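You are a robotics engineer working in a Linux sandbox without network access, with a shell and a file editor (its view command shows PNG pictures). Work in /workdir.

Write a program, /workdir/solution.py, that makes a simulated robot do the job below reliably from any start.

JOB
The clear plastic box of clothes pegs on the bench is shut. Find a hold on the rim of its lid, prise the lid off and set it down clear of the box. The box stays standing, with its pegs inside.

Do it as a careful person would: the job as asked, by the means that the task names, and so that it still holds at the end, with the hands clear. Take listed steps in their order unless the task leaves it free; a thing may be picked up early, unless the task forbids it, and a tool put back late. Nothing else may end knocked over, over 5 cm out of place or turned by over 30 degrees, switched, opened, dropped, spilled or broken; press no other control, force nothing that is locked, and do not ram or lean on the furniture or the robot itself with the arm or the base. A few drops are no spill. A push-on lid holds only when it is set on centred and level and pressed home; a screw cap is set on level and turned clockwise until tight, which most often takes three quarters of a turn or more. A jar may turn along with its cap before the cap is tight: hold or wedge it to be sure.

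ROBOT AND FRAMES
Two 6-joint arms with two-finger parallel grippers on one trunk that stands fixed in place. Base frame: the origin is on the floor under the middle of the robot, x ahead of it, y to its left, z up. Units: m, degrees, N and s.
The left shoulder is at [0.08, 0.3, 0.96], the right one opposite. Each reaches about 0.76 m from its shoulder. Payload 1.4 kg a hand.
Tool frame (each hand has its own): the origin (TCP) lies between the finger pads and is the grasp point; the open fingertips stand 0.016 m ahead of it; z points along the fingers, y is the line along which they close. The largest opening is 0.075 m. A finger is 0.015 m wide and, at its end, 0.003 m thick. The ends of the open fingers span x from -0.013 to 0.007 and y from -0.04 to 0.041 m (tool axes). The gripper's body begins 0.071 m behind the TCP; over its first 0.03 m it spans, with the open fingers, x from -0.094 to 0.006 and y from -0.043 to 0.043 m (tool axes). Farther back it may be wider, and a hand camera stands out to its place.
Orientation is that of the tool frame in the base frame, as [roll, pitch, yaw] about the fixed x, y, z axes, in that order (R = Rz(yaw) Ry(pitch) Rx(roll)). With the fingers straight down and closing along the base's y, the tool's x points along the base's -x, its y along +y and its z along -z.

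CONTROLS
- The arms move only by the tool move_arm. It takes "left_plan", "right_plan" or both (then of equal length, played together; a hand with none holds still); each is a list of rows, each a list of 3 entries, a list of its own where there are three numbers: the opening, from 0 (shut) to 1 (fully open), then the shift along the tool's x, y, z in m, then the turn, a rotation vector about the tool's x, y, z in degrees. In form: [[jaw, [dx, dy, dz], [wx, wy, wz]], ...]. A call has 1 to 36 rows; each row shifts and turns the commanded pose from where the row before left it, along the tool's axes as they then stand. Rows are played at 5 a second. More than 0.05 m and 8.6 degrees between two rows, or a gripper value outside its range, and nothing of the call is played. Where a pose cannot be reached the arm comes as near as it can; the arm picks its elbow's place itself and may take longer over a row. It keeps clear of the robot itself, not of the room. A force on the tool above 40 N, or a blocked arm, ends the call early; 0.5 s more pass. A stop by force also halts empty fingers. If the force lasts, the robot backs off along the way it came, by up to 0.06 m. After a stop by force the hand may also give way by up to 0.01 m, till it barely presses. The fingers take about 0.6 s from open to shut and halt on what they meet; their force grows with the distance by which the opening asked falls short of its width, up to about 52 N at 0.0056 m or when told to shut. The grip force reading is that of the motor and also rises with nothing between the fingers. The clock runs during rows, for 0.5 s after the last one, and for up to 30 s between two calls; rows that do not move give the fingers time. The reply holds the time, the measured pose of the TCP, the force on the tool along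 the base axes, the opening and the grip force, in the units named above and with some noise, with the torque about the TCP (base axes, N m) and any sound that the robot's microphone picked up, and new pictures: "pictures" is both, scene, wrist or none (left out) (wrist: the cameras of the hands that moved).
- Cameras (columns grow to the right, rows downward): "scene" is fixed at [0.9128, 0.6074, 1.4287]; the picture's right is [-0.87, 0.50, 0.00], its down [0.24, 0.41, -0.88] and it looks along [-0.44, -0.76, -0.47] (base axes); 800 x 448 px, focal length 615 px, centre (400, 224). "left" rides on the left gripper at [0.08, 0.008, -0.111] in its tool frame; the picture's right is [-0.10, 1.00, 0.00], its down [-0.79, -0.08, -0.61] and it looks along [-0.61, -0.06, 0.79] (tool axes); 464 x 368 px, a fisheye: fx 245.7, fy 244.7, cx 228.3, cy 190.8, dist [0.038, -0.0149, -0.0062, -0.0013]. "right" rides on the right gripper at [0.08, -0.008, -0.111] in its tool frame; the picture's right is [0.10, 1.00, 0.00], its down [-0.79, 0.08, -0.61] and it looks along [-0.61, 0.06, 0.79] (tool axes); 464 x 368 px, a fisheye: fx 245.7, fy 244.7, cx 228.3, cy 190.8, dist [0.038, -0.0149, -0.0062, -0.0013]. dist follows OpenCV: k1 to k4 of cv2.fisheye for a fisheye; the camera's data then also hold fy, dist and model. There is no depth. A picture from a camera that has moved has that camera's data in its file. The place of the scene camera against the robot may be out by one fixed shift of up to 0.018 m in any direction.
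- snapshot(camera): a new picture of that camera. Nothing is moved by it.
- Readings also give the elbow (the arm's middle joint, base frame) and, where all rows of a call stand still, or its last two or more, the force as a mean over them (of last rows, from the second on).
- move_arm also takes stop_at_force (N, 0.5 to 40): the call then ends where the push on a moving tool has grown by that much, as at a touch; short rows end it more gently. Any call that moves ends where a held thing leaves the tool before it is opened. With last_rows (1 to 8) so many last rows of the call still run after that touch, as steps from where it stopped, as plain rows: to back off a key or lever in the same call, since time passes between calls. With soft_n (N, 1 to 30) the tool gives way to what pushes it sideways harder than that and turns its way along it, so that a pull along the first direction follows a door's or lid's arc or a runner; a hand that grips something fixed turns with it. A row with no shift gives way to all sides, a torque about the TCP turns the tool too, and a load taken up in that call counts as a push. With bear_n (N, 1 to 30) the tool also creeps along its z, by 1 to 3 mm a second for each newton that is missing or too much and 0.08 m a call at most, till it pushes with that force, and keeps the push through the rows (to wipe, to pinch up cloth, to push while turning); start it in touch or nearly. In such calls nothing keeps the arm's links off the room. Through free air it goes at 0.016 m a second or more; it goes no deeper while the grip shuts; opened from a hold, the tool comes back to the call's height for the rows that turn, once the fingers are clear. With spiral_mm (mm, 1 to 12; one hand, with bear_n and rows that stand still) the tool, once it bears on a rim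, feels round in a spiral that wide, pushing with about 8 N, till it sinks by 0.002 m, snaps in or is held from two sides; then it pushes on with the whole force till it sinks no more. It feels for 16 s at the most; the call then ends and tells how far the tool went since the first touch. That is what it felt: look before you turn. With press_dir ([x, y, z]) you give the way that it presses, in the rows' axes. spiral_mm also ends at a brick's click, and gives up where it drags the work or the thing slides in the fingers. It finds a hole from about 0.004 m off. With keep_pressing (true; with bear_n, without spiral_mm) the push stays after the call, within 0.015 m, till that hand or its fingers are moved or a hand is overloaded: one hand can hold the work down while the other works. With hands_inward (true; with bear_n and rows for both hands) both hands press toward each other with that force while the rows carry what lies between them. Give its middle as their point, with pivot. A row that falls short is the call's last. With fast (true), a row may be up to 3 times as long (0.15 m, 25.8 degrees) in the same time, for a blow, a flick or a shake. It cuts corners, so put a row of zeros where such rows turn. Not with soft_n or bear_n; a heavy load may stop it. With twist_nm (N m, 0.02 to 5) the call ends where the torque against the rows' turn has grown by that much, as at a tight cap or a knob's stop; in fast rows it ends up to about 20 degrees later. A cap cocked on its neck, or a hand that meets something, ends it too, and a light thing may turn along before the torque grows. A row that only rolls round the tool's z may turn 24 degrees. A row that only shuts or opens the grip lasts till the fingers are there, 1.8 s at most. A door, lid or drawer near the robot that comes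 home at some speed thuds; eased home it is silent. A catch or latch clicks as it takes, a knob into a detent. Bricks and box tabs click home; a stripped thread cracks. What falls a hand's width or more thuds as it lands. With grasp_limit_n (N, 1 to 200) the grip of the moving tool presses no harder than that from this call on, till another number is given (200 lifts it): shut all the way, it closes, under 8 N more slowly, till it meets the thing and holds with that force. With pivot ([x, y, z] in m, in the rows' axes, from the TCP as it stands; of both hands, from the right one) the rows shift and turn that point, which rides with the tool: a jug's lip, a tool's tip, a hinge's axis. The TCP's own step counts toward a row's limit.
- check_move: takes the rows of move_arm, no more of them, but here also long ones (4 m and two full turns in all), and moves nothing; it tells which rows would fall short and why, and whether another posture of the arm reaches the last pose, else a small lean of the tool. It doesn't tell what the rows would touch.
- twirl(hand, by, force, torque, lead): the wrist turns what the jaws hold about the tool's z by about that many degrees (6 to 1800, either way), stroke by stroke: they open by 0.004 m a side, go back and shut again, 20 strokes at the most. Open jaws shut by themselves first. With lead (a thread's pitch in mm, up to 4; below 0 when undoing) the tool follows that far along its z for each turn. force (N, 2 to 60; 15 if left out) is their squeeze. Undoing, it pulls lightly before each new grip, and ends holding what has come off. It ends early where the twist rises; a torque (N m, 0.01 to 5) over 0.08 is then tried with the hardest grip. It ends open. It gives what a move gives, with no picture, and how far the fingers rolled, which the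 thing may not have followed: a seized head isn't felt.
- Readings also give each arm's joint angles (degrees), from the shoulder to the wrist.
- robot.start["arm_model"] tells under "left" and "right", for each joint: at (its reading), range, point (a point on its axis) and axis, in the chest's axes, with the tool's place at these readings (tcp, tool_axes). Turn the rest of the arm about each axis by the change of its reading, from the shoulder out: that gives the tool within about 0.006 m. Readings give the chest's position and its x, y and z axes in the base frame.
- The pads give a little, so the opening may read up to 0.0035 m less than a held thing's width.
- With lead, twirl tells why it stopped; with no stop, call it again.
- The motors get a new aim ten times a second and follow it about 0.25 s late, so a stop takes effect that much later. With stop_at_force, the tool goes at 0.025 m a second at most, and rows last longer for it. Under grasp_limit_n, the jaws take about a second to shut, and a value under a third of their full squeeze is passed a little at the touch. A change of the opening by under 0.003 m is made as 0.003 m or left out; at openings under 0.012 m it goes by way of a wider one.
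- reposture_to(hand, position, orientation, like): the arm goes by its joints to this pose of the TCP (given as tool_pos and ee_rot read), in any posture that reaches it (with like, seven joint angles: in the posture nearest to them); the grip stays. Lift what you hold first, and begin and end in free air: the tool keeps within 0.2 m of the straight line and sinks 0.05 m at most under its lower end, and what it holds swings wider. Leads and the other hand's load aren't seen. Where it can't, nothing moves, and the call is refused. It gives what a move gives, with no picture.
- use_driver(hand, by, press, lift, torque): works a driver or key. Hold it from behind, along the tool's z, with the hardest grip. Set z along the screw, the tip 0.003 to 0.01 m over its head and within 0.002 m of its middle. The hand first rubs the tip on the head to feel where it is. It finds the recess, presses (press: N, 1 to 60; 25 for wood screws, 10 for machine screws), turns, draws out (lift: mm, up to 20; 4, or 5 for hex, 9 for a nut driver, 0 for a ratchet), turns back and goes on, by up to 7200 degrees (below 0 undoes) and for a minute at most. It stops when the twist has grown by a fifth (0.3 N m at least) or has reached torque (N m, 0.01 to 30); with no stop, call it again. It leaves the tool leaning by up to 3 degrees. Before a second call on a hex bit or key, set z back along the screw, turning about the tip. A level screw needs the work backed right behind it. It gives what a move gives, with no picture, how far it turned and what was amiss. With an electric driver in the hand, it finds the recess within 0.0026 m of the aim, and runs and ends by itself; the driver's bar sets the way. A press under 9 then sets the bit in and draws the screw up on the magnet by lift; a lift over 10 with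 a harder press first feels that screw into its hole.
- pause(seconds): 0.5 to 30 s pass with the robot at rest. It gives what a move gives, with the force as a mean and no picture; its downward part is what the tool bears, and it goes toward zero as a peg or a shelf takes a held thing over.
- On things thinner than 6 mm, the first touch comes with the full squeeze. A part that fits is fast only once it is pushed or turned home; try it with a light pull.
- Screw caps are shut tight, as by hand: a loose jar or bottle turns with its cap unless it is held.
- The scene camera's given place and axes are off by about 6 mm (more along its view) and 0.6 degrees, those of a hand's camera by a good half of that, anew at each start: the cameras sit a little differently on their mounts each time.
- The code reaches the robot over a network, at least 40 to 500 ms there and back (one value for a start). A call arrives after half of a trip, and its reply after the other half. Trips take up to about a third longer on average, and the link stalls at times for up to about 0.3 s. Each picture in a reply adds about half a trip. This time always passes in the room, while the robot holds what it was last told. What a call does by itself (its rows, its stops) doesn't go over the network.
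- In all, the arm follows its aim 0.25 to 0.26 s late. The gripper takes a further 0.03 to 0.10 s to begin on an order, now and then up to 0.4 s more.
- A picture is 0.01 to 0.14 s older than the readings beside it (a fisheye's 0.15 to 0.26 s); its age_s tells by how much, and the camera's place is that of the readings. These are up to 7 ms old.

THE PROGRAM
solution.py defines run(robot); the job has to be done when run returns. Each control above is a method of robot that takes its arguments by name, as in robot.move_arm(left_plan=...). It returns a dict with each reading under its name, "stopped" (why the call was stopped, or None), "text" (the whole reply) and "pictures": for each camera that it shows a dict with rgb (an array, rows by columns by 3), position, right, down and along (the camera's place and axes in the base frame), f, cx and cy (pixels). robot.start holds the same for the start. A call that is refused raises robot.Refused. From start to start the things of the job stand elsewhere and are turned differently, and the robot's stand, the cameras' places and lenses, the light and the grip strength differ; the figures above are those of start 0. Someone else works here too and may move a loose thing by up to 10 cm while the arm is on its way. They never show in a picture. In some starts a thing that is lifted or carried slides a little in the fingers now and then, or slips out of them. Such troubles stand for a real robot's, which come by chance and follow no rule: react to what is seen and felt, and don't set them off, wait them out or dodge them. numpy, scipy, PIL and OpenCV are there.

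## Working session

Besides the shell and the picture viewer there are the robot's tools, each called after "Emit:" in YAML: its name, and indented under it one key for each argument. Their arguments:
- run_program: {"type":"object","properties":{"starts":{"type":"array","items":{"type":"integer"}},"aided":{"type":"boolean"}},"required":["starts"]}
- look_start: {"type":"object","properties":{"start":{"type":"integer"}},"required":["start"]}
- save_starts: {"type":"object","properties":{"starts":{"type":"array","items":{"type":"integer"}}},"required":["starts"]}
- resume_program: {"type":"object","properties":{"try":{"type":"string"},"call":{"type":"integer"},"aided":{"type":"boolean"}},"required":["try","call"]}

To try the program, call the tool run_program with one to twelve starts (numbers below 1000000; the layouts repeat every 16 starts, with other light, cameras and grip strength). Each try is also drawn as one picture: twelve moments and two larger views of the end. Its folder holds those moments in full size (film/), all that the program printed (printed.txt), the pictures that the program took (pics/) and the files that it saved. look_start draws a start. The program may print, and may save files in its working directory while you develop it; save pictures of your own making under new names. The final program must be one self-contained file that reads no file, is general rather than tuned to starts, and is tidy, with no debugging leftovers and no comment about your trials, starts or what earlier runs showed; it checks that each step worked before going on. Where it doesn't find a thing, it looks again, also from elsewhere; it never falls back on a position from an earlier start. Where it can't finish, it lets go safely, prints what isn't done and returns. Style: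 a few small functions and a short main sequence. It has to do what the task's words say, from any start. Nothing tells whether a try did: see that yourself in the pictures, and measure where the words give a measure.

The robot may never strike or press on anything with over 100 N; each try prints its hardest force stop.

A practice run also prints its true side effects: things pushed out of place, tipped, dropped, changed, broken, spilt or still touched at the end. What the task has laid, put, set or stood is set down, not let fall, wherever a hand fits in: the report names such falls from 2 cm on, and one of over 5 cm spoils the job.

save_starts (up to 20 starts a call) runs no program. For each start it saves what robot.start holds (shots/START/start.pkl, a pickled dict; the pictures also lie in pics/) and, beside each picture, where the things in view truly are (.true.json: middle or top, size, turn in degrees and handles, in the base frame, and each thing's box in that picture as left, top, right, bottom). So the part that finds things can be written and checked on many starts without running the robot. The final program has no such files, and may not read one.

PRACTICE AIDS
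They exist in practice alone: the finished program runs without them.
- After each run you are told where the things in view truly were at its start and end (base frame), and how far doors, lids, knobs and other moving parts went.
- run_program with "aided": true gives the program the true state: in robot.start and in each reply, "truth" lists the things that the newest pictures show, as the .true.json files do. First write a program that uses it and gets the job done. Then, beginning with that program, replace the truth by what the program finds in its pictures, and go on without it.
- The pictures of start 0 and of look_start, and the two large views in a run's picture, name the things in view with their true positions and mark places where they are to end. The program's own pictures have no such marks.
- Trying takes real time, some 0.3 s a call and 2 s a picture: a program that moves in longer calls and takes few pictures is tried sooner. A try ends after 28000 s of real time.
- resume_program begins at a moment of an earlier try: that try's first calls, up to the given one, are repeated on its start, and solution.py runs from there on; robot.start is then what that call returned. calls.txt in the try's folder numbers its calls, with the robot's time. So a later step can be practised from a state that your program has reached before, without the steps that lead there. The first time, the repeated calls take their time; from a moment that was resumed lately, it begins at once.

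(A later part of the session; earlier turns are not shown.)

```bash
cd /workdir && sed -n 1,520p dev/main.py
```

```text
"""Prise the lid off the peg box and set it down on the bench, clear of the box.

One hand, the holder, pinches the lid's rim. The other, the prier, pushes on the opposite wall with its
lower fingertip and spreads its jaws, so that the upper finger lifts the rim while the wall is held down.
"""
from dataclasses import dataclass, replace
from itertools import product

import cv2
import numpy as np
from scipy.ndimage import distance_transform_edt, map_coordinates
from scipy.spatial.distance import cdist
from scipy.spatial.transform import Rotation

HANDS = ("left", "right")
UP = np.array([0.0, 0.0, 1.0])
ROUNDS = 6

# The bench and the box, in metres.
BENCH_Z, BENCH_FRONT = 0.835, 0.45
LID_SIZE = np.array([0.184, 0.236])
BOX_HEIGHT, SKIRT_HEIGHT, LID_THICKNESS = 0.124, 0.118, 0.013
SKIRT_Z = BENCH_Z + SKIRT_HEIGHT
OVERHANG = 0.007
WALL_LEAN = 0.1
LIFT = 0.085
BITE = 0.018

# The robot.
OPEN = 0.075
HOOK_GAP = 0.059
PRYING_REACH = 0.68
JOINTS = [0, 1, 3, 4, 5, 6]
STIFFNESS = np.array([80.0, 80.0, 80.0, 10.0, 10.0, 10.0])
FINGER = [(0.016, -0.013, 0.003), (-0.02, -0.04, 0.012), (-0.05, -0.08, 0.024), (-0.071, -0.094, 0.024)]
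PALM = (-0.094, -0.044, 0.006), (-0.045, 0.0, 0.045), (-0.071, -0.1, -0.13)
WRIST = (-0.085, -0.005), (-0.04, 0.04), (-0.17, -0.22)
CAMERA = (0.06, 0.1), (-0.025, 0.025), (-0.105, -0.135)


class Failed(Exception):
    """A step did not work."""


# ---------------------------------------------------------------- geometry

def unit(v):
    return np.asarray(v, float) / np.linalg.norm(v)


def level(v):
    return unit(v * [1, 1, 0])


def heading(degrees):
    return np.array([np.cos(np.radians(degrees)), np.sin(np.radians(degrees)), 0.0])


def bearing(v):
    return np.degrees(np.arctan2(v[1], v[0]))


def turned(rotvec):
    return Rotation.from_rotvec(rotvec).as_matrix()


def rotvec(R):
    return Rotation.from_matrix(R).as_rotvec()


def frame(direction, dip, x):
    """Tool orientation with the fingers along a level direction, dipped by degrees, and the camera towards x."""
    z = unit(direction) * np.cos(np.radians(dip)) - UP * np.sin(np.radians(dip))
    x = unit(x - z * (x @ z))
    return np.column_stack([x, np.cross(z, x), z])


def dipped(R, degrees):
    return turned(unit(np.cross(UP, R[:, 2])) * np.radians(degrees)) @ R


# ---------------------------------------------------------------- the robot

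def hand_parts(gap):
    """Points on the two fingers, the palm, the wrist and the camera, in the tool's frame."""
    finger = np.array([[x, gap / 2 + y, z] for z, back, thick in FINGER for x in np.linspace(back, 0.007, 4) for y in (0, thick)])
    return [finger, finger * [1, -1, 1], *(np.array(list(product(*part))) for part in (PALM, WRIST, CAMERA))]


class Arm:
    """One arm: its kinematics, its last readings, their error, and the pose it was last told."""

    def __init__(self, name, start):
        model = start["arm_model"][name]
        chest, origin = np.array(start["chest axes"]).T, np.array(start["chest position"])
        self.name = name
        self.side = 1 if name == "left" else -1
        self.zero = np.radians(model["at"])[JOINTS]
        self.limits = np.radians(model["range"])[JOINTS].T
        self.points = np.array(model["point"])[JOINTS] @ chest.T + origin
        self.axes = np.array([unit(chest @ a) for a in np.array(model["axis"])[JOINTS]])
        self.tool = chest @ model["tcp"] + origin, turned(rotvec(chest @ np.array(model["tool_axes"]).T))
        self.offset, self.tilt, self.lifted_from = np.zeros(3), np.eye(3), None
        self.read(start)
        self.aim = self.p, self.R, OPEN

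    def read(self, reply):
        self.p = np.array(reply[self.name + "_tool_pos"])
        self.R = Rotation.from_euler("xyz", reply[self.name + "_ee_rot"], degrees=True).as_matrix()
        self.q = np.radians(reply[self.name + "_joint angles"])[JOINTS]
        self.gap = reply[self.name + "_finger_gap"]

    def rebase(self):
        """Count further moves from where the unloaded tool has come to rest."""
        self.aim = self.p, self.R, self.aim[2]

    def holds_rim(self):
        return abs(self.gap - LID_THICKNESS) < 0.004

    def corrected(self, p, R):
        """What the readings say when the tool truly is at p, R."""
        return p + self.offset, self.tilt @ R

    def forward(self, q):
        """Tool position and orientation, and a point on and the direction of each joint's axis."""
        R, t, points, axes = np.eye(3), np.zeros(3), [], []
        for point, axis, turn in zip(self.points, self.axes, turned(self.axes * (q - self.zero)[:, None])):
            points.append(R @ point + t)
            axes.append(R @ axis)
            t, R = t + R @ (point - turn @ point), R @ turn
        return R @ self.tool[0] + t, R @ self.tool[1], np.array(points), np.array(axes)

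    def inverse(self, p, R):
        """Joint angles for a tool pose, and by how much they miss it."""
        q = self.q
        for _ in range(40):
            at, facing, points, axes = self.forward(q)
            miss = np.r_[p - at, 0.2 * rotvec(R @ facing.T)]
            if np.linalg.norm(miss) < 1e-4:
                break
            J = np.vstack([np.cross(axes, at - points).T, 0.2 * axes.T])
            step = np.linalg.solve(J.T @ J + 1e-4 * np.eye(6), J.T @ miss)
            q = np.clip(q + step * min(1.0, 0.4 / np.abs(step).max()), *self.limits)
        return q, np.linalg.norm(miss)

    def reaches(self, p, R):
        """Whether the tool can take a pose with the wrist well away from its singular postures."""
        q, miss = self.inverse(p, R)
        return miss < 0.001 and np.sin(q[4]) > 0.35

    def pushing(self, p, R, force, at):
        """The pose to command so that the soft arm rests at p, R while it pushes with force at a point."""
        q = self.inverse(p, R)[0]
        points, axes = self.forward(q)[2:]
        return self.forward(np.clip(q + np.cross(axes, at - points) @ force / STIFFNESS, *self.limits))[:2]


class Rig:
    """Both arms, moved through absolute poses, and the cameras."""

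    def __init__(self, robot):
        self.robot = robot
        self.arms = [Arm(name, robot.start) for name in HANDS]
        self.popped = False
        self.camera_errors = {}

    def move(self, goals, step=0.04, rows=1, hold=0, may_stop=False):
        """Move the arms {arm: (position, orientation, gap)} in straight lines."""
        for arm, (p, R, _) in goals.items():
            shift, turn = np.linalg.norm(p - arm.aim[0]), np.linalg.norm(rotvec(arm.aim[1].T @ R))
            rows = max(rows, int(np.ceil(max(shift / step, np.degrees(turn) / 8))))
        rows = min(rows, 36 - hold)
        plans = {}
        for arm, (p, R, gap) in goals.items():
            p0, R0, _ = arm.aim
            jaw, turn = min(gap / OPEN, 1.0), rotvec(R0.T @ R) / rows
            plan = [[jaw, ((R0 @ turned(turn * i)).T @ (p - p0) / rows).tolist(), np.degrees(turn).tolist()]
                    for i in range(rows)]
            plans[arm.name + "_plan"] = plan + [[jaw, [0, 0, 0], [0, 0, 0]]] * hold
        reply = self.robot.move_arm(**plans)
        self.popped |= "pop" in reply["text"]
        for arm in self.arms:
            arm.read(reply)
        for arm, goal in goals.items():
            arm.aim = (arm.p, arm.R, goal[2]) if reply["stopped"] else goal
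        if reply["stopped"] and not may_stop:
            raise Failed(f"a move was stopped ({reply['stopped']})")

    def view(self, arm=None):
        """A new picture from an arm's camera, or from the scene camera."""
        name = arm.name if arm else "scene"
        return View(self.robot.snapshot(camera=name)["pictures"][name], arm)


# ---------------------------------------------------------------- seeing

def block(lower, upper):
    """Points on the edges of a round-cornered block, each with the normals of the two faces that meet there.

    lower and upper give its two ends as (width, length, corner radius, height).
    """
    angles = np.radians(np.add.outer([0, 90, 180, 270], [0, 30, 60, 90])).ravel()
    corners = np.repeat([[1, 1], [-1, 1], [-1, -1], [1, -1]], 4, axis=0)
    low, high = (np.c_[corners * (np.array([w, l]) / 2 - r) + r * np.c_[np.cos(angles), np.sin(angles)], [z] * 16]
                 for w, l, r, z in (lower, upper))
    walls = [unit(np.cross(low[i] - low[i - 1], high[i] - low[i])) for i in range(16)]
    samples = []
    for i in range(16):
        for a, b, other in ((low[i - 1], low[i], -UP), (high[i - 1], high[i], UP), (low[i - 1], high[i - 1], walls[i - 1])):
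            count = int(np.ceil(np.linalg.norm(b - a) / 0.012))
            samples += [(a + (b - a) * (k + 0.5) / count, walls[i], other) for k in range(count)]
    return np.array(samples)


OPEN_BOX = block((0.147, 0.199, 0.014, 0.0), (0.171, 0.222, 0.021, BOX_HEIGHT))
SHUT_BOX = np.concatenate([OPEN_BOX[OPEN_BOX[:, 0, 2] < SKIRT_HEIGHT],
                           block((*LID_SIZE, 0.022, SKIRT_HEIGHT), (*LID_SIZE - 0.005, 0.02, SKIRT_HEIGHT + LID_THICKNESS))])
RIM = np.array([edge[0] for edge in block((*LID_SIZE - 0.013, 0.016, 0.0), (*LID_SIZE, 0.016, 1.0)) if edge[2, 2] == -1])[::2]


def footprint(guess):
    """Places (x, y) that fill the outline of the lid where a guess has it."""
    grid = np.stack(np.meshgrid(*(np.linspace(-1, 1, 15),) * 2), -1).reshape(-1, 2) * LID_SIZE / 2
    return guess[:2] + grid @ turned(UP * guess[2])[:2, :2].T


def clearance(one, other):
    return cdist(footprint(one), footprint(other)).min()


def lid_axes(lids):
    """The axes of lid poses, which are (x, y, z) of the middle, tilts about x and y, and yaw."""
    return turned(lids[..., 3:] * [1, 1, 0]) @ turned(lids[..., 3:] * UP)


def resting_poses(box):
    """Poses in which a fallen lid can rest: leaning on the box's rim, or level on the box or on the bench."""
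    def extent(angle):
        return 0.022 + np.abs([np.cos(np.radians(angle)), np.sin(np.radians(angle))]) @ (LID_SIZE / 2 - 0.022)

    poses = []
    for side, spin, tilt in product(range(0, 360, 10), range(0, 180, 10), np.radians(range(28, 71, 6))):
        if (side % 90 == 0 or spin % 90 == 0) and 2 * extent(spin) * np.sin(tilt) > BOX_HEIGHT - 0.02:
            out, edge = (heading(np.degrees(box[2]) + side + angle) for angle in (0, 90))
            run = extent(side) - OVERHANG + (BOX_HEIGHT + 0.004) / np.tan(tilt) - extent(spin) * np.cos(tilt)
            middle = [*box[:2], BENCH_Z + extent(spin) * np.sin(tilt)] + out * run
            poses += [[*middle + edge * shift, *edge[:2] * tilt, box[2] + np.radians(side + spin)]
                      for shift in np.arange(-0.12, 0.125, 0.015)]
    for shift in product(np.arange(-0.15, 0.155, 0.015), np.arange(-0.42, 0.425, 0.015)):
        height = SKIRT_HEIGHT + 0.003 if all(np.abs(shift @ turned(UP * box[2])[:2, :2]) < LID_SIZE / 2) else 0.0
        poses += [[*box[:2] + shift, BENCH_Z + height + LID_THICKNESS / 2, 0, 0, yaw] for yaw in np.radians(range(0, 180, 10))]
    return np.array(poses)


def climb(score, guess, spread, seed):
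    """Improve a guess by a random search that narrows as it goes; score is also told how far (0 to 1) it has narrowed."""
    random, spread = np.random.default_rng(seed), np.diag(np.square(spread))
    for narrowed in np.linspace(0, 1, 24):
        tries = random.multivariate_normal(guess, spread, 250)
        best = tries[np.argsort(-score(tries, narrowed))[:30]]
        spread = 0.4 * spread + 0.6 * (best - guess).T @ (best - guess) / len(best)
        guess = best.mean(axis=0)
    return guess


class View:
    """A picture in which the clear plastic is found by its outline: it tints what lies behind it violet.

    A guess is (x, y, yaw) of a model on the bench, then the camera's errors: tilts about x and y, and height.
    """

    def __init__(self, picture, arm):
        self.picture, self.arm, self.trusted = picture, arm, False
        self.position = np.array(picture["position"])
        self.axes = np.array([picture["right"], picture["down"], picture["along"]])
        self.doubt = np.array([0.05, 0.05, 0.012] if arm else [0.01, 0.01, 0.012])
        self.colour = np.log(cv2.GaussianBlur(picture["rgb"].astype(np.float32), (0, 0), 1.0) + 12)
        if arm:
            self.colour[self.own_hand()] = np.nan
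        tint, darkness = self.colour[..., 2] - self.colour[..., 1], -0.5 * self.colour[..., 1]
        self.cues = np.stack([tint, darkness, tint + 0.5 * darkness], axis=-1)

    def pixels(self, rays):
        """Rows and columns at which directions in the camera's axes are seen."""
        x, y, z = rays.T
        picture = self.picture
        scale = 1 / np.maximum(z, 1e-3)
        if self.arm:
            r = np.hypot(x, y) + 1e-9
            angle = np.minimum(np.arctan2(r, z), 1.4)
            scale = angle * np.polyval([*picture["dist"][::-1], 1], angle ** 2) / r
        return picture["cy"] + picture.get("fy", picture["f"]) * y * scale, picture["cx"] + picture["f"] * x * scale

    def sample(self, image, rays, layers):
        return map_coordinates(image, np.broadcast_arrays(*self.pixels(rays), layers), order=1, cval=np.nan)

    def own_hand(self):
        arm, mask = self.arm, np.zeros(self.colour.shape[:2], np.uint8)
        for part in hand_parts(arm.gap)[:3]:
            rows, columns = self.pixels((part @ arm.R.T + arm.p - self.position) @ self.axes.T)
            cv2.fillConvexPoly(mask, cv2.convexHull(np.c_[columns, rows].astype(np.int32)), 1)
        return cv2.dilate(mask, np.ones((7, 7), np.uint8)) > 0

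    def place(self, guesses):
        """Where each guess puts the model in the frame of the camera's given place: its foot and its axes."""
        tilt = turned(np.c_[guesses[:, 3:5], np.zeros(len(guesses))])
        foot = np.c_[guesses[:, :2], BENCH_Z + guesses[:, 5]]
        return self.position + np.einsum("nij,nj->ni", tilt, foot - self.position), tilt @ turned(guesses[:, 2:3] * UP)

    def contrast(self, model, guesses, probe, unseen):
        """How well (up to 1) the tint falls off across each guess's outline; hidden parts count as unseen."""
        foot, R = self.place(guesses)
        points, one, other = model.transpose(1, 0, 2)
        eye = np.einsum("nij,ni->nj", R, self.position - foot)
        facing = [eye @ normal.T > np.sum(points * normal, axis=1) for normal in (one, other)]
        guess, edge = np.nonzero(facing[0] != facing[1])
        outward = (one + other) / np.linalg.norm(one + other, axis=1, keepdims=True)
        to_camera = (self.axes @ R)[guess]
        ray = np.einsum("nij,nj->ni", to_camera, points[edge] - eye[guess])
        step = np.einsum("nij,nj->ni", to_camera, outward[edge]) * probe
        skirt = (np.isclose(points[:, 2], SKIRT_HEIGHT) & (other[:, 2] == -1))[edge]
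        fall = self.sample(self.cues, ray - step, skirt) - self.sample(self.cues, ray + step, skirt)
        fall = np.nan_to_num(np.tanh(fall / 0.07), nan=unseen)
        return np.bincount(guess, fall, len(guesses)) / np.maximum(np.bincount(guess, minlength=len(guesses)), 1)

    def refine(self, model, guess, seed):
        """A better guess, with its score."""
        pixel = np.linalg.norm(self.position - [*guess[:2], BENCH_Z]) / self.picture["f"]

        def score(tries, narrowed):
            outline = self.contrast(model, tries, 0.012 * (1.5 * pixel / 0.012) ** narrowed, 0.7 * narrowed ** 0.5)
            return outline - 0.003 * np.sum((tries[:, 3:] / self.doubt) ** 2, axis=1)

        guess = climb(score, guess, [0.012, 0.012, 0.12, *self.doubt * 0.7], seed)
        return guess, self.contrast(model, guess[None], 2.5 * pixel, 0.4)[0]

    def fit(self, model, guess):
        return max((self.refine(model, guess, seed) for seed in range(3)), key=lambda f: f[1])

    def search(self, model):
        """The best guess for a model on the part of the bench that the arms reach, with its score."""
        xs, ys = np.arange(0.47, 0.8, 0.02), np.arange(-0.35, 0.42, 0.02)
        grid = np.stack(np.meshgrid(xs, ys, np.radians(np.arange(0, 180, 15)), 0, 0, 0), -1).reshape(-1, 6)
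        score = self.contrast(model, grid, 0.014, 0.0)
        found = []
        for seed in range(6):
            guess = grid[np.argmax(score)]
            found.append(self.refine(model, guess, seed))
            alike = np.abs(np.sin(grid[:, 2] - guess[2])) < 0.6
            score[alike & (np.linalg.norm(grid[:, :2] - guess[:2], axis=1) < 0.05)] = -1
        return self.fit(model, max(found, key=lambda f: f[1])[0])

    def correct(self, guess, truth):
        """Take out the camera's errors, known from its earlier guess at the box and from where that truly was."""
        (foot,), (R,) = self.place(guess[None])
        error = R @ turned(UP * (truth[2] + np.pi * np.round((guess[2] - truth[2]) / np.pi))).T
        self.position, self.axes = [*truth[:2], BENCH_Z] + (self.position - foot) @ error, self.axes @ error
        self.doubt, self.trusted = np.array([0.004, 0.004, 0.004]), True
        return self

    def band(self, lids, probe, every=1):
        """How well (up to 1) a dark, tinted band runs along the rim of each lid pose."""
        to_camera = lid_axes(lids).transpose(0, 2, 1) @ self.axes.T
        ray = ((lids[:, :3] - self.position) @ self.axes.T)[:, None] + RIM[::every] @ to_camera
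        step = np.cross(ray, np.gradient(RIM, axis=0)[::every] @ to_camera)
        step *= probe / np.linalg.norm(step, axis=2, keepdims=True)
        one, middle, other = (self.sample(self.cues, ray + k * step, 2) for k in (-1, 0, 1))
        return np.nan_to_num(np.tanh((middle - np.maximum(one, other)) / 0.025), nan=0.1).clip(-0.3).mean(axis=0)

    def likeness(self, other, guess):
        """How alike (up to 1) another view is at the pixels where this one shows the box's floor with the pegs."""
        foot, R = self.place(guess[None])
        floor = 0.75 * footprint(np.zeros(3)) @ R[0, :, :2].T + foot
        tints = np.array([view.sample(view.cues, (floor - self.position) @ self.axes.T, 0) for view in (self, other)])
        return np.corrcoef(tints[:, np.isfinite(tints).all(axis=0)])[0, 1]

    def room(self, places):
        """How far each place (x, y) is from anything but bare bench."""
        cell, corner = 0.005, places.min(axis=0) - 0.03
        shape = ((places.max(axis=0) + 0.03 - corner) / cell).astype(int)
        points = np.c_[corner + np.indices(shape).reshape(2, -1).T * cell, np.full(shape.prod(), BENCH_Z)]
        rays = (points - self.position) @ self.axes.T
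        colour = np.column_stack([self.sample(self.colour, rays, layer) for layer in range(3)])
        cells = tuple(((places - corner) / cell).round().astype(int).T)
        colour -= np.nanmedian(colour.reshape(*shape, 3)[cells], axis=0)
        light = colour.mean(axis=1)
        bare = (np.abs(light) < 0.3) & (np.linalg.norm(colour - light[:, None], axis=1) < 0.08)
        return distance_transform_edt(bare.reshape(shape), cell)[cells]


def fit_lid(views, lid, spread, seed):
    """A better lid pose, with its score."""
    def score(tries, narrowed):
        return np.mean([view.band(tries, 0.018 - 0.006 * narrowed) for view in views], axis=0)

    lid = climb(score, lid, [spread, spread, spread, 0.06, 0.06, 0.08], seed)
    return lid, score(lid[None], 1)[0]


def search_lid(views, box):
    """The resting pose of the lid that fits all the views best, with its score."""
    shifts = np.r_[np.eye(6)[:2], -np.eye(6)[:2], np.zeros((1, 6))] * 0.01
    poses, found = resting_poses(box) + shifts[:, None], []
    score = np.concatenate([np.mean([view.band(part, 0.018, every=2) for view in views], axis=0) for part in poses])
    poses = poses.reshape(-1, 6)
    for seed in range(12):
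        lid = poses[np.argmax(score)]
        found.append(fit_lid(views, lid, 0.009, seed))
        score[(np.linalg.norm(poses[:, :3] - lid[:3], axis=1) < 0.035) & (np.abs(np.sin(poses[:, 5] - lid[5])) < 0.4)] = -1
    return max(found, key=lambda f: f[1])


# ---------------------------------------------------------------- poses

def best_azimuth(centre):
    """The line across the box along which the two arms push best against each other."""
    return 90 + 1.1 * bearing(centre)


@dataclass
class Grip:
    """How the hands take the box. across points from the prier's wall to the holder's, along away from the robot."""

    holder: Arm
    prier: Arm
    centre: np.ndarray
    azimuth: float
    crosswise: int

    @property
    def across(self):
        return self.holder.side * heading(self.azimuth)

    @property
    def along(self):
        return heading(self.azimuth - 90)

    @property
    def skew(self):
        return (self.azimuth - best_azimuth(self.centre)) * self.holder.side

    @property
    def width(self):
        return LID_SIZE[self.crosswise]

    def guess(self):
        return np.array([*self.centre[:2], np.radians(self.azimuth + 90 * self.crosswise), 0, 0, 0])

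    def at(self, guess):
        return replace(self, centre=np.array([*guess[:2], 0.0]), azimuth=np.degrees(guess[2]) - 90 * self.crosswise)


def choose_grip(rig, box):
    """The grip within the holder's reach for which the box has to be turned least."""
    grips = [Grip(holder, prier, np.array([*box[:2], 0.0]), np.degrees(box[2]) % 180 - 90 * quarters, quarters % 2)
             for holder, prier in (rig.arms, rig.arms[::-1]) for quarters in range(-2, 3)]
    return min((grip for grip in grips if -20 < grip.skew < 75),
               key=lambda grip: abs(grip.skew - 3) + 3000 * grip.holder.inverse(*pinch_pose(grip))[1])


def prying_place(grip):
    """The box slid and turned no more than the prier needs."""
    shoulder = grip.prier.points[0]
    x = np.clip(0.63, grip.centre[0] - 0.04, grip.centre[0])
    room = np.sqrt(max(PRYING_REACH ** 2 - (x - shoulder[0]) ** 2, 0.06))
    slid = replace(grip, centre=np.array([x, np.clip(grip.centre[1], shoulder[1] - room, shoulder[1] + room), 0.0]))
    return replace(slid, azimuth=grip.azimuth + (np.clip(slid.skew, 0, 7) - slid.skew) * grip.holder.side)


def free_spots(grip, box, view):
    """Places for the held lid on the holder's side, clear of the box, the barest first."""
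    side = grip.holder.side
    spots = [replace(grip, centre=np.array([x, box[1] + side * y, 0.0]), azimuth=90 + side * turn)
             for x in np.arange(0.54, 0.73, 0.015) for y in (0.28, 0.31, 0.34, 0.37) for turn in range(0, 91, 15)]
    spots = [spot for spot in spots if clearance(spot.guess(), box) > 0.075]
    places = np.array([footprint(spot.guess()) for spot in spots])
    crowding = np.exp(-view.room(places.reshape(-1, 2)) / 0.015).reshape(len(spots), -1)
    # Near the bench's front edge the lid may stand out a little; behind, it would rest on other things.
    crowding *= np.where(places[..., 0] < places[..., 0].mean(axis=1, keepdims=True), 0.2, 1.0)
    effort = [0.03 * abs(spot.centre[1] - box[1]) + 0.001 * np.linalg.norm(spot.across - grip.across) for spot in spots]
    return [spots[i] for i in np.argsort(crowding.mean(axis=1) + 0.1 * crowding.max(axis=1) + effort)]


def look_pose(arm, again=False):
    if again:
        return np.array([0.37, 0.2 * arm.side, 1.17]), frame(heading(-12 * arm.side), 62, -UP), OPEN
    return np.array([0.39, 0.33 * arm.side, 1.12]), frame(heading(-30 * arm.side), 58, -UP), OPEN


def pinch_pose(grip):
    """The holder's pose with its fingers above and below the rim, their slanting edges along the wall."""
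    R = frame(-grip.across + grip.along * np.tan(np.radians(33)), 3, grip.along)
    tip = grip.centre + grip.across * (grip.width / 2 - OVERHANG) + UP * (SKIRT_Z + LID_THICKNESS / 2)
    return tip - R @ [-0.009, 0, 0.016], R


def laying_poses(grip, spot):
    """The holder's poses with the lifted lid over a spot, its far edge on the bench, for letting go, and clear of it."""
    arm = grip.holder
    turn = turned(UP * np.radians(spot.azimuth - grip.azimuth))
    p, R = spot.centre + arm.offset + turn @ (arm.aim[0] - arm.offset - grip.centre), turn @ arm.aim[1]
    low = np.array([p[0], p[1], BENCH_Z + 0.042 + arm.offset[2]])
    clear = low - level(R[:, 2]) * 0.05
    return (p, R), (low, dipped(R, 13)), (low + UP * 0.003, dipped(R, 20)), (clear + UP * 0.003, dipped(R, 20))


def pry_pose(grip, gap):
    """The prier's pose with both fingertips at the wall, the upper one right under the rim."""
    slant = np.radians(np.clip(26 + 1.2 * grip.skew, 25, 50))
    R = frame(grip.across + grip.along * np.tan(slant), 0, grip.across + UP * WALL_LEAN)
    tip = grip.centre - grip.across * (grip.width / 2 - OVERHANG) - grip.along * 0.02 + UP * (SKIRT_Z - 0.004)
    return tip - R @ fingertip(R, gap, 1), R


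def fingertip(R, gap, upper):
    """The corner of the prier's upper (1) or lower (-1) fingertip that meets the wall, in the tool's frame."""
    return np.array([0.005, upper * np.sign(R[2, 1]) * gap / 2, 0.016])


def upper_tip(arm):
```

```bash
cd /workdir && sed -n 520,850p dev/main.py; cat dev/aid.py dev/x3.py; cat dev/t26.py; cat dev/vt.py
```

```text
def upper_tip(arm):
    return arm.p + arm.R @ fingertip(arm.R, arm.gap, 1)


def hover_pose(p, R, outward):
    """A pose short of a working pose, from which the hand's camera sees the box."""
    return p - R[:, 2] * 0.04 + outward * 0.04 + UP * 0.045, dipped(R, 11), OPEN


def rim_holds():
    """Ways to pinch a loose lid, in its own frame: the side taken, in quarter turns, and the tool's pose."""
    for quarters, hand, slant, shift in product(range(4), (1, -1), (0, 30, -25), (0, 0.05, -0.05)):
        out, along = heading(90 * quarters), hand * heading(90 * quarters + 90)
        R = frame(along * np.tan(np.radians(slant)) - out, 0, along)
        yield quarters, (out * (LID_SIZE[quarters % 2] / 2 - BITE) + along * shift - R @ [-0.003, 0, 0.016], R)


def at_lid(lid, pose):
    return lid[:3] + lid_axes(lid) @ pose[0], lid_axes(lid) @ pose[1]


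def retake_poses(lid, hold):
    """The poses for looking at a fallen lid, for coming up to it, for pinching it, and with it lifted and level."""
    p, R = hold
    lifted = np.array([*lid[:2], SKIRT_Z + LIFT, 0, 0, lid[5]])
    return (*(at_lid(lid, pose) for pose in (hover_pose(p, R, -R[:, 2]), (p - R[:, 2] * 0.045, R), hold)), at_lid(lifted, hold))


def hand_room(p, R, box):
    """How far the half open hand is from the box, and from the bench."""
    points = p + np.vstack(hand_parts(0.05)) @ R.T
    from_box = np.abs((points - [*box[:2], BENCH_Z]) @ turned(UP * box[2])) - [*LID_SIZE / 2 - OVERHANG, BOX_HEIGHT]
    return from_box.max(axis=1).min(), np.maximum(points[:, 2] - BENCH_Z, BENCH_FRONT - points[:, 0]).min()


def choose_hold(rig, lid, box):
    """The hold on a fallen lid that leaves the hand most room, with the grip that it gives."""
    options = []
    for arm, (quarters, hold) in product(rig.arms, rim_holds()):
        poses = retake_poses(lid, hold)
        room = min(min(hand_room(*poses[0], box)) - 0.015, *hand_room(*poses[2], box), 0.03)
        grip = Grip(arm, None, lid[:3] * [1, 1, 0], np.degrees(lid[5]) + 90 * quarters + 90 * (1 - arm.side), quarters % 2)
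        if room > -0.015:
            options.append((room - 0.06 * np.linalg.norm(poses[0][0] - arm.p), grip, hold, poses))
    for _, grip, hold, poses in sorted(options, key=lambda option: -option[0]):
        if all(grip.holder.reaches(*pose) for pose in poses):
            return grip, hold
    raise Failed("no hold on the fallen lid is within reach")


# ---------------------------------------------------------------- steps

def look(rig, again):
    """Views of the bench from all three cameras."""
    for arm in rig.arms:
        arm.rebase()
    rig.move({arm: look_pose(arm, again) for arm in rig.arms}, hold=1, may_stop=True)
    return {arm: rig.view(arm) for arm in (None, *rig.arms)}


def surveys(rig, model):
    """Each look, from one place and then another, in which two cameras agree on the box: the box, and the views."""
    for again in (False, True):
        views, errors = look(rig, again), rig.camera_errors.setdefault(again, {})
        for arm, error in errors.items():
            views[arm].correct(*error)
        found = {arm: view.search(model) for arm, view in views.items()}
        log_look(list(views.values()), list(found.values()))
        for box, best in sorted(found.values(), key=lambda f: -f[1]):
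            agreed = {arm: (guess, score) for arm, (guess, score) in found.items()
                      if np.linalg.norm(guess[:2] - box[:2]) < 0.05 and abs(np.sin(guess[2] - box[2])) < 0.2}
            if best > 0.6 and len(agreed) > 1:
                for arm, (guess, score) in agreed.items():
                    if score > 0.6 and arm not in errors:
                        errors[arm] = guess, box
                        views[arm].correct(guess, box)
                yield box, views
                break


def find_box(rig):
    rig.camera_errors.clear()
    for box, views in surveys(rig, SHUT_BOX):
        return box, views
    raise Failed("the shut box is not to be seen")


def find_lid(rig):
    """Where the loose lid and the open box are."""
    for box, views in surveys(rig, OPEN_BOX):
        lid, score = search_lid([view for view in views.values() if view.trusted], box)
        log_lid(lid, score, box)
        if score > 0.38:
            return lid, box
    raise Failed("the lid and the open box are not to be seen")


def sight(rig, arm, grip, least):
    """Measure the box from close by, and with it the error of the arm's readings."""
    view = rig.view(arm)
    guess, score = view.fit(SHUT_BOX, grip.guess())
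    log_sight(view, guess, score)
    if score < least or np.linalg.norm(guess[:2] - grip.centre[:2]) > 0.05:
        raise Failed("the box is not where it was")
    arm.tilt = turned([*guess[3:5], 0])
    lever = arm.p + arm.R[:, 2] * 0.05 - view.position
    arm.offset = arm.tilt @ lever - lever + UP * guess[5]
    arm.rebase()
    return grip.at(guess)


def check_hold(arm):
    if not arm.holds_rim():
        raise Failed("no hold on the rim")


def pinch_rim(rig, grip):
    """Take the lid's rim between the holder's fingers; gives the grip as measured from close by."""
    arm = grip.holder
    rig.move({arm: hover_pose(*pinch_pose(grip), grip.across)}, hold=2)
    grip = sight(rig, arm, grip, 0.64)
    p, R = arm.corrected(*pinch_pose(grip))
    p = p - UP * 0.005
    rig.move({arm: (p + grip.across * 0.025, R, 0.045)}, step=0.02, hold=1)
    trace(rig, grip, "short", p + grip.across * 0.025)
    arm.rebase()
    rig.move({arm: (p - grip.across * 0.02, R, 0.045)}, step=0.01)
    rig.move({arm: (p - grip.across * 0.025, R, 0.0)}, rows=5)
    trace(rig, grip, "pinched", p)
    check_hold(arm)
    rig.move({arm: (p + UP * 0.003, R, 0.0)}, step=0.008)
    return grip


def slide_box(rig, grip, to, down=0.0):
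    """Slide and turn the box on the bench by its lid, bearing down on it a little."""
    arm = grip.holder
    p, R, _ = arm.aim
    middle, angle = grip.centre + arm.offset, to.azimuth - grip.azimuth
    for part in np.linspace(0, 1, int(abs(angle) / 20) + 2)[1:]:
        turn = turned(UP * np.radians(angle * part))
        rig.move({arm: (middle + turn @ (p - middle) + (to.centre - grip.centre) * part - UP * down, turn @ R, 0.0)}, step=0.008)
    trace(rig, grip, f"slid {angle:.0f} {np.round((to.centre - grip.centre)[:2] * 1000)} w{grip.width} {arm.name}")
    check_hold(arm)


def squeeze(rig, grip, rest, push, lift, gap, low):
    """The prier pushes on the wall, as if at low under its upper fingertip, and lifts; the holder bears against it."""
    holder, prier = grip.holder, grip.prier
    (hp, hR), (tip, R) = rest[holder], rest[prier]
    if push:
        if not holder.holds_rim():
            return
        tip = tip + grip.across * np.clip((upper_tip(prier) - tip) @ grip.across, -0.03, 0.03)
    force = grip.across * push + UP * lift
    goals = {prier: (*prier.pushing(tip - R @ fingertip(R, gap, 1), R, prier.tilt @ force, tip - UP * low), gap),
             holder: (*holder.pushing(hp, hR, holder.tilt @ -force, hp + hR @ [-0.025, 0, 0]), 0.0)}
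    rig.move(goals, step=0.012, rows=3, hold=1, may_stop=True)
    trace(rig, grip, f"N{push:.0f} U{lift:.0f} g{gap * 1000:.0f}")


def hook_rim(rig, grip, gap):
    """Set the prier's fingertips on the wall and slide them up to the rim; gives where both hands rest."""
    holder, prier = grip.holder, grip.prier
    p, R = prier.corrected(*pry_pose(grip, gap))
    below = UP * 0.011
    rig.move({prier: (p - below - grip.across * 0.025, R, gap)}, step=0.02, hold=1)
    trace(rig, grip, "short", p - below - grip.across * 0.025, prier)
    prier.rebase()
    rig.move({prier: (p - below, R, gap)}, step=0.012)
    tip = p + R @ fingertip(R, gap, 1)
    rest = {holder: holder.aim[:2], prier: (tip - below, R)}
    squeeze(rig, grip, rest, 7, 0, gap, gap / 2)
    rest[prier] = tip + UP * 0.006, R
    for lift in (5, 7, 9):
        squeeze(rig, grip, rest, 5, lift, gap, gap / 2)
        if upper_tip(prier)[2] > tip[2] + 0.002:
            break
    return rest


def prise(rig, grip):
    """Spread the prier's jaws under the rim, harder and harder, until the lid is heard to pop."""
    prier = grip.prier
    rig.move({prier: hover_pose(*pry_pose(grip, HOOK_GAP), -grip.across)}, hold=2)
    for _ in range(2):
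        grip = sight(rig, prier, grip, 0.52)
        rest = hook_rim(rig, grip, HOOK_GAP)
        for push, gap in ((13, 0.0645), (19, 0.068), (26, 0.0715), (33, OPEN)):
            squeeze(rig, grip, rest, push, push * OPEN / grip.width + 3, gap, gap + 0.015)
            if rig.popped or np.linalg.norm(upper_tip(prier) - rest[prier][0]) > 0.025:
                break
        squeeze(rig, grip, rest, 0, 0, gap, 0)
        rig.move({prier: hover_pose(*prier.corrected(*pry_pose(grip, OPEN)), -grip.across)}, step=0.02, hold=1)
        check_hold(grip.holder)
        if rig.popped:
            break


def back_off(rig, arm):
    """Open a hand and take it back and up, out of the way."""
    arm.rebase()
    p, R, _ = arm.aim
    if p[2] < SKIRT_Z + 0.035:
        back = p - level(R[:, 2]) * 0.06 + UP * 0.025
        for to in (p, back, np.array([back[0], back[1], SKIRT_Z + 0.08])):
            rig.move({arm: (to, R, max(arm.gap, 0.045))}, step=0.015, rows=3, may_stop=True)
    rig.move({arm: look_pose(arm)}, may_stop=True)


def loosen_lid(rig, grip):
    """Bring the box round to the prier, prise the lid loose, and put the box back as it stood."""
    place = prying_place(grip)
    slide_box(rig, grip, place)
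    try:
        prise(rig, place)
    finally:
        back_off(rig, grip.prier)
        if grip.holder.holds_rim():
            slide_box(rig, place, grip, down=0.008)


def lift_lid(rig, grip):
    """Lift the lid and see that the box stays behind; gives the grip as the lid now lies in the fingers."""
    arm = grip.holder
    arm.rebase()
    p, R = arm.lifted_from = arm.aim[:2]
    before = rig.view(arm)
    guess, score = before.fit(SHUT_BOX, grip.guess())
    log_sight(before, guess, score, "before")
    rig.move({arm: (p + UP * LIFT, R, 0.0)}, step=0.012)
    trace(rig, grip, "lifted", p + UP * LIFT)
    check_hold(arm)
    rig.popped = before.likeness(rig.view(arm), guess) < 0.7
    if not rig.popped:
        raise Failed("the lid is still fast on the box")
    return grip.at(guess)


def set_down(rig, grip, box, view):
    """Lay the lid on the barest spot that is within reach."""
    arm = grip.holder
    plans = (laying_poses(grip, spot) for spot in free_spots(grip, box, view))
    plan = next((plan for plan in plans if all(hand_room(*pose, box)[0] > 0.06 and arm.reaches(*pose) for pose in plan)), None)
    if not plan:
        raise Failed("no room for the lid within reach")
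    over, low, tipped, clear = plan
    rig.move({arm: (*over, 0.0)}, step=0.025)
    check_hold(arm)
    rig.move({arm: (*low, 0.0)}, step=0.015, hold=1, may_stop=True)
    trace(rig, grip, "low", low[0])
    check_hold(arm)
    arm.lifted_from = None
    rig.move({arm: (*tipped, OPEN)}, rows=5, may_stop=True)
    rig.move({arm: (*clear, OPEN)}, step=0.008, may_stop=True)


def retake_lid(rig, lid, box):
    """Pinch the rim of a fallen lid, lift it and hold it level; gives the grip."""
    grip, hold = choose_hold(rig, lid, box)
    arm = grip.holder
    p, R = retake_poses(lid, hold)[0]
    rig.move({arm: (p + UP * 0.07, R, OPEN)})
    rig.move({arm: (p, R, OPEN)}, step=0.02, hold=2)
    view = rig.view(arm)
    seen, score = max((fit_lid([view], lid, 0.015, seed) for seed in range(4)), key=lambda f: f[1])
    log_near(view, lid, seen, score, hold)
    if score < 0.45 or np.linalg.norm(seen[:3] - lid[:3]) > 0.06:
        raise Failed("the lid is not where it was")
    arm.offset = UP * (seen[2] - lid[2])
    _, short, pinch, lifted = retake_poses(seen, hold)
    for pose in (short, pinch):
        arm.rebase()
        rig.move({arm: (*pose, 0.05)}, step=0.012, hold=1)
    rig.move({arm: (*pinch, 0.0)}, rows=4)
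    trace(rig, grip, "retaken", pinch[0])
    check_hold(arm)
    arm.lifted_from = pinch
    rig.move({arm: (lifted[0] + arm.offset, lifted[1], 0.0)}, step=0.012)
    trace(rig, grip, "raised", lifted[0] + arm.offset)
    check_hold(arm)
    return replace(grip, centre=seen[:3] * [1, 1, 0], azimuth=grip.azimuth + np.degrees(seen[5] - lid[5]))


def lies_clear(lid, box):
    return lid[2] < BENCH_Z + 0.03 and clearance(lid[[0, 1, 5]], box) > 0.02


def let_go(rig):
    """Put back what a hand has lifted, and take both hands out of the way."""
    for arm in rig.arms:
        if arm.lifted_from and arm.holds_rim():
            p, R = arm.lifted_from
            for height in (LIFT, 0):
                rig.move({arm: (p + UP * height, R, 0.0)}, step=0.012, may_stop=True)
        arm.lifted_from = None
        back_off(rig, arm)


def run(robot):
    rig = Rig(robot)
    for _ in range(ROUNDS):
        try:
            if not rig.popped:
                box, bench = find_box(rig)
                grip = pinch_rim(rig, choose_grip(rig, box))
                loosen_lid(rig, grip)
                grip = lift_lid(rig, grip)
                box = grip.guess()
            else:
                lid, box = find_lid(rig)
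                if lies_clear(lid, box):
                    print("Done: the lid lies on the bench, clear of the box.")
                    dump()
                    return
                grip = retake_lid(rig, lid, box)
            set_down(rig, grip, box, bench[grip.holder])
        except (Failed, robot.Refused) as why:
            print(f"Letting go: {why}.")
            say("FAILED", why)
            let_go(rig)
    print("Not done:", "the lid is not seen lying clear of the box." if rig.popped else "the lid is still on the box.")
    dump()
import pickle, copy
SHOTS = []; TRUTH = {}
def say(*a):
    with open('say.txt', 'a') as f: print(*a, file=f)
def things(reply):
    tr = reply.get('truth'); tr = tr['things'] if isinstance(tr, dict) else tr or []
    return {('lid' if 'lid' in t['name'] else 'box'): t for t in tr if t['name'].startswith('storage')}
def brief(t): return ' '.join(f"{k} {[round(1000*x) for x in v['centre']]} {v['yaw']:.0f} t{v['tilt']}" for k, v in sorted(t.items()))
_view = Rig.view
def _view2(self, arm=None):
    snap = self.robot.snapshot; got = []
    name = arm.name if arm else 'scene'
    reply = snap(camera=name)
    v = View(reply['pictures'][name], arm); v.truth = things(reply); v.tool = arm and (arm.p, arm.R, arm.gap); v.name = name
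    return v
Rig.view = _view2
def keep(tag, v): SHOTS.append(dict(tag=tag, name=v.name, pic=v.picture, truth=v.truth, tool=v.tool))
def err(v, g, s):
    t = v.truth.get('box')
    e = f"{np.round((g[:2]-t['centre'][:2])*1000)} {(np.degrees(g[2])-t['yaw']+90)%180-90:.1f}" if t else f"at {np.round(g[:2]*1000)} {np.degrees(g[2]):.0f}"
    return f"{v.name} s{s:.2f} e{e} tilt{np.degrees(g[3:5]).round(1)} dz{g[5]*1000:.0f}"
def log_look(views, found):
    for v in views: keep('look', v)
    say('look', brief(views[0].truth), ' | '.join(err(v, *f) for v, f in zip(views, found)))
def log_sight(v, g, s, tag='sight'): keep(tag, v); say(tag, err(v, g, s))
def desc(p): return f"{np.round(p[:3]*1000)} yaw {bearing(lid_axes(p)[:,0])%180:.0f} t{np.degrees(np.linalg.norm(p[3:5])):.0f}"
def log_lid(lid, s, box): say('lid', desc(lid), f's{s:.2f} clear {clearance(lid[[0,1,5]], box):.3f}')
def log_near(v, lid, seen, s, hold):
    keep('near', v); SHOTS[-1].update(lid=lid, seen=seen); z = at_lid(seen, hold)[1][:, 2]
    say('near', v.name, f's{s:.2f}', desc(seen), 'shift', np.round((seen - lid)[:3] * 1000), np.round(np.degrees((seen - lid)[3:])), f'head {bearing(z):.0f} dip {-np.degrees(np.arcsin(z[2])):.0f}')
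def trace(rig, grip, tag, want=None, arm=None):
    if tag[0] == 'N':
        r = rig.last; a = grip.prier; R = a.tilt.T @ a.R; tip = a.p - a.offset + R @ fingertip(R, a.gap, 1); F = np.array(r[a.name + '_ft_force']); G = np.array(r[grip.holder.name + '_ft_force'])
        s = f"n{(tip-grip.centre)@grip.across*1000:.0f} t{(tip-grip.centre)@grip.along*1000:.0f} z{tip[2]*1000:.0f} lean {-np.degrees(np.arcsin(R[:,1]@grip.across))*np.sign(R[2,1]):.1f} gap {a.gap*1000:.1f}/{r[a.name+'_grasp_force']:.0f} F {-F@grip.across:.0f},{-F@grip.along:.0f},{-F[2]:.0f} B {G@grip.across:.0f},{G[2]:.0f} {'POP' if rig.popped else ''}"
    else:
        a = arm or grip.holder
        s = f"gap {grip.holder.gap*1000:.1f} " + ('' if want is None else f"off {np.round((a.p-want)*1000)} ")
        if tag != 'short' and 'truth' in rig.last: s += brief(things(rig.robot.snapshot(camera='scene')))
    say(tag, s, (rig.last['stopped'] or '')[:90], *[l for l in rig.last['text'].split('\n') if 'short' in l or 'heard' in l])
def dump(): pickle.dump(SHOTS, open('shots.pkl', 'wb'))
_like = View.likeness
def _like2(self, other, g):
    r = _like(self, other, g); keep('lifted', other); say('likeness', round(r, 2)); return r
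View.likeness = _like2
# dev only: let the lid fall part way through the carry
_set_down = set_down
def set_down(rig, grip, box, view):
    if getattr(rig, 'dropped', 0): return _set_down(rig, grip, box, view)
    rig.dropped = 1; arm = grip.holder
    plan = next(plan for plan in (laying_poses(grip, s) for s in free_spots(grip, box, view)) if all(arm.reaches(*pose) for pose in plan))
    p0, R0, _ = arm.aim; part = PARTS[int(abs(arm.zero.sum() + rig.arms[0].tool[0].sum()) * 1e4) % len(PARTS)]
    R = R0 @ turned(rotvec(R0.T @ plan[0][1]) * part); p = p0 + (plan[0][0] - p0) * part
    rig.move({arm: (p, R, 0.0)}, step=0.025)
    rig.move({arm: (p - level(R[:, 2]) * 0.02, R, 0.05)}, rows=1, hold=2, may_stop=True)
    say('dropped at', part)
    raise Failed('dropped')
PARTS = [0.1, 0.2, 0.3, 0.38, 0.46, 0.55]
from t19 import *
ims=[]; last=None
for f,sh in shots(sorted(glob.glob('runs/'+sys.argv[1]+'_*')),'near'):
    if f==last and '17' not in f: continue
    last=f; v=mk(sh); im=image(v,464); drawlid(v,sh['lid'],im,(0,0,255)); drawlid(v,sh['seen'],im); cv2.putText(im,f,(5,15),0,.5,(0,255,255),1); ims.append(im)
save(ims[:8],4)
import sys,pickle,time,glob,types; sys.path.insert(0,'/workdir/dev')
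from main import *
def mk(sh):
    arm=sh['tool'] and types.SimpleNamespace(p=sh['tool'][0],R=sh['tool'][1],gap=sh['tool'][2],name=sh['name'])
    return View(sh['pic'],arm)
def shots(folders,tag):
    for f in folders:
        try: L=pickle.load(open(f+'/shots.pkl','rb'))
        except FileNotFoundError: continue
        for sh in L:
            if sh['tag']==tag and 'pic' in sh: yield f.split('/')[-1],sh
def true_guess(sh,k='box'):
    t=sh['truth'][k]; return np.array([*t['centre'][:2],np.radians(t['yaw']),0,0,0])
def draw(view, model, g, im, col=(0,255,0)):
    p,R=view.place(g[None]); p,R=p[0],R[0]
    pts,one,other=model.transpose(1,0,2); eye=R.T@(view.position-p)
    sil=(np.sum((eye-pts)*one,1)>0)!=(np.sum((eye-pts)*other,1)>0)
    v,u=view.pixels((pts[sil]@R.T+p-view.position)@view.axes.T)
    s=im.shape[1]/view.cues.shape[1]
    for a,b in zip(u,v):
        if abs(a)<5000 and abs(b)<5000: cv2.circle(im,(int(((a+.5)*s-.5)*16),int(((b+.5)*s-.5)*16)),20,col,-1,cv2.LINE_AA,4)
def image(v,w=600):
    im=np.clip(v.picture['rgb'][...,::-1]*1.3,0,255).astype('uint8')
    im=cv2.resize(im,(w,im.shape[0]*w//im.shape[1]),interpolation=cv2.INTER_CUBIC); return im
def save(ims,cols=3):
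    H=max(i.shape[0] for i in ims); ims=[np.pad(i,((0,H-i.shape[0]),(0,0),(0,0))) for i in ims]; ims+=[ims[0]*0]*(-len(ims)%cols)
    cv2.imwrite('/tmp/m.png',np.vstack([np.hstack(ims[i:i+cols]) for i in range(0,len(ims),cols)]))
def tiperr(v,g,g0):
    p,R=v.place(g[None]); p0,R0=v.place(g0[None])
    tip=v.arm.p+v.arm.R[:,2]*0.06+(g0[0]-v.arm.p[0],g0[1]-v.arm.p[1],0)/np.linalg.norm(g0[:2]-v.arm.p[:2])*0.03-UP*0.04
    return np.r_[1000*(R0[0]@(R[0].T@(tip-p[0]))+p0[0]-tip), np.degrees(rotvec(R0[0]@R[0].T))]
if __name__=='__main__':
    ims=[]
    for f,sh in shots(sys.argv[1:],'sight'):
        v=mk(sh); g0=true_guess(sh)
        res=sorted([v.refine(SHUT_BOX,g0,s) for s in range(5)],key=lambda r:-r[1])
        E=np.array([tiperr(v,g,g0) for g,s in res])
        print(f,sh['name'][0],'s',np.round([res[0][1],res[-1][1]],2),'true-read',E[0].round(1),'sd',E.std(0).round(1))
        im=image(v); draw(v,SHUT_BOX,res[0][0],im); ims.append(im)
    save(ims[:6],3 if len(ims)!=4 else 2)
```

```bash
cd /workdir && cat dev/t19.py | head -30; for d in runs/033_*; do echo == $d; grep -E "^(lid|near|retaken|raised|FAILED|dropped)" $d/say.txt | cut -c1-170; done; python3 dev/t26.py 033
```

```text
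from vt import *
D=pickle.load(open('/tmp/fall.pkl','rb'))
def desc(p): return f"{np.round(p[:3]*1000)} yaw {bearing(lid_axes(p)[:,0])%180:.0f} t{np.degrees(np.linalg.norm(p[3:5])):.0f}"
def drawlid(view,pose,im,col=(0,255,0)):
    v,u=view.pixels((RIM@lid_axes(pose).T+pose[:3]-view.position)@view.axes.T); s=im.shape[1]/view.cues.shape[1]
    for a,b in zip(u,v):
        if abs(a)<5000 and abs(b)<5000: cv2.circle(im,(int(((a+.5)*s-.5)*16),int(((b+.5)*s-.5)*16)),22,col,-1,cv2.LINE_AA,4)
if __name__=='__main__':
  print(len(RIM)); out={}
  for f,d in D.items():
    ref=max(d['G'],key=lambda g:g[1])[0]
    views=[mk(sh).correct(g,ref) for sh,(g,s) in zip(d['fall'],d['G']) if s>0.6]
    t=time.time(); F=[v.search(OPEN_BOX) for v in views]; box=max(F,key=lambda f:f[1])[0]; t1=time.time()
    lid,s=search_lid(views,box); L=d['lid']; sh=ref[:3]-d['g0'][:3]
    print(f[9:],f'{t1-t:.1f} {time.time()-t1:.1f}s','box err',[(np.round((g[:2]-d['g1'][:2]-sh[:2])*1000).astype(int).tolist(),round((np.degrees(g[2]-d['g1'][2]-sh[2])+90)%180-90),round(float(sc),2)) for g,sc in F])
    print('    ',desc(lid-np.r_[sh[:2],0,0,0,sh[2]]),round(s,2),L and (L['centre'],L['yaw']%180,L['tilt']))
    out[f]=(box,lid)
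  pickle.dump(out,open('/tmp/lids.pkl','wb'))
== runs/033_start13
dropped at 0.3
FAILED dropped
lid [587. -27. 913.] yaw 3 t40 s0.71 clear 0.007
near right s0.84 [584. -20. 922.] yaw 0 t41 shift [-3.  7.  8.] [ 1. -1. -3.] head 0 dip -1
retaken gap 12.5 off [-1. -0.  3.] box [595, 141, 897] -177 t0 lid [586, -26, 917] 179 t40 
raised gap 12.5 off [  0.  -3. -14.] box [595, 142, 897] -177 t0 lid [587, -31, 1025] 180 t3 
lid [ 622. -207.  834.] yaw 179 t2 s0.66 clear 0.111
== runs/033_start17
dropped at 0.38
FAILED dropped
lid [ 729. -110.  911.] yaw 148 t47 s0.50 clear 0.001
near right s0.74 [806. -68. 859.] yaw 148 t41 shift [ 77.  42. -52.] [-1. -6. -1.] head 31 dip 15
FAILED the lid is not where it was
lid [711. -99. 931.] yaw 58 t47 s0.47 clear 0.001
near right s0.69 [785. -74. 872.] yaw 54 t46 shift [ 74.  25. -59.] [ 6. -6. -1.] head 33 dip 9
FAILED the lid is not where it was
lid [ 710. -103.  930.] yaw 56 t47 s0.48 clear 0.001
near right s0.61 [ 735. -102.  913.] yaw 59 t44 shift [ 25.   1. -17.] [ 2. -6.  6.] head 37 dip 8
retaken gap 10.6 off [ 3. -4.  8.] box [619, 6, 897] -11 t0 lid [742, -124, 908] -37 t43 
raised gap 10.9 off [  1.   1. -24.] box [618, 7, 897] -11 t0 lid [746, -137, 979] -45 t9 
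lid [ 641. -372.  841.] yaw 91 t2 s0.79 clear 0.171
== runs/033_start2
dropped at 0.3
FAILED dropped
lid [555. 274. 902.] yaw 108 t51 s0.76 clear 0.006
near left s0.85 [629. 199. 941.] yaw 123 t56 shift [ 73. -76.  39.] [-5. -1.  8.] head 22 dip 7
FAILED the lid is not where it was
lid [556. 275. 903.] yaw 110 t53 s0.68 clear 0.004
near left s0.87 [632. 203. 940.] yaw 121 t57 shift [ 76. -72.  37.] [-5.  1.  5.] head 21 dip 7
FAILED the lid is not where it was
lid [560. 272. 896.] yaw 108 t51 s0.73 clear 0.002
near left s0.89 [618. 208. 938.] yaw 120 t58 shift [ 57. -65.  42.] [-8.  2.  4.] head 19 dip 7
FAILED the lid is not where it was
lid [559. 272. 897.] yaw 108 t51 s0.75 clear 0.003
near left s0.91 [621. 208. 938.] yaw 120 t58 shift [ 61. -64.  41.] [-8.  1.  5.] head 20 dip 7
FAILED the lid is not where it was
lid [555. 274. 901.] yaw 108 t51 s0.72 clear 0.007
near left s0.86 [625. 201. 942.] yaw 123 t57 shift [ 70. -73.  41.] [-6. -1.  8.] head 22 dip 7
FAILED the lid is not where it was
== runs/033_start22
dropped at 0.2
FAILED dropped
lid [623.  54. 962.] yaw 126 t2 s0.60 clear 0.001
near left s0.64 [632.  45. 949.] yaw 116 t10 shift [  9.  -9. -13.] [ -6.   5. -11.] head -64 dip -6
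retaken gap 12.8 off [-0. -1.  9.] box [603, -21, 897] -76 t0 lid [607, 42, 965] -58 t10 
raised gap 12.2 off [ -2.  -3. -17.] box [603, -21, 897] -76 t0 lid [607, 39, 1008] -59 t3 
lid [599. 319. 840.] yaw 9 t1 s0.72 clear 0.107
== runs/033_start4
dropped at 0.3
FAILED dropped
lid [533.  36. 910.] yaw 110 t49 s0.44 clear 0.000
near right s0.82 [540.  35. 917.] yaw 106 t50 shift [ 7. -1.  7.] [-2. -1. -2.] head 38 dip 21
retaken gap 11.5 off [-2.  0.  1.] box [584, -91, 897] 105 t0 lid [531, 29, 910] 107 t50 
raised gap 11.3 off [ -1.  -2. -20.] box [584, -92, 897] 105 t0 lid [531, 31, 1004] 107 t9 
lid [ 649. -384.  833.] yaw 97 t2 s0.75 clear 0.103
== runs/033_start9
dropped at 0.55
FAILED dropped
lid [595. 405. 901.] yaw 0 t33 s0.62 clear 0.000
near left s0.80 [609. 395. 888.] yaw 173 t40 shift [ 14. -10. -12.] [ -7.  -2. -11.] head 16 dip 12
retaken gap 11.2 off [ 3.  5. 14.] box [590, 179, 897] -45 t0 lid [598, 387, 909] -1 t35 
raised gap 11.2 off [ -1.   1. -13.] box [590, 179, 897] -45 t0 lid [592, 389, 1004] 2 t8 
lid [599. 554. 843.] yaw 11 t3 s0.44 clear 0.096
```

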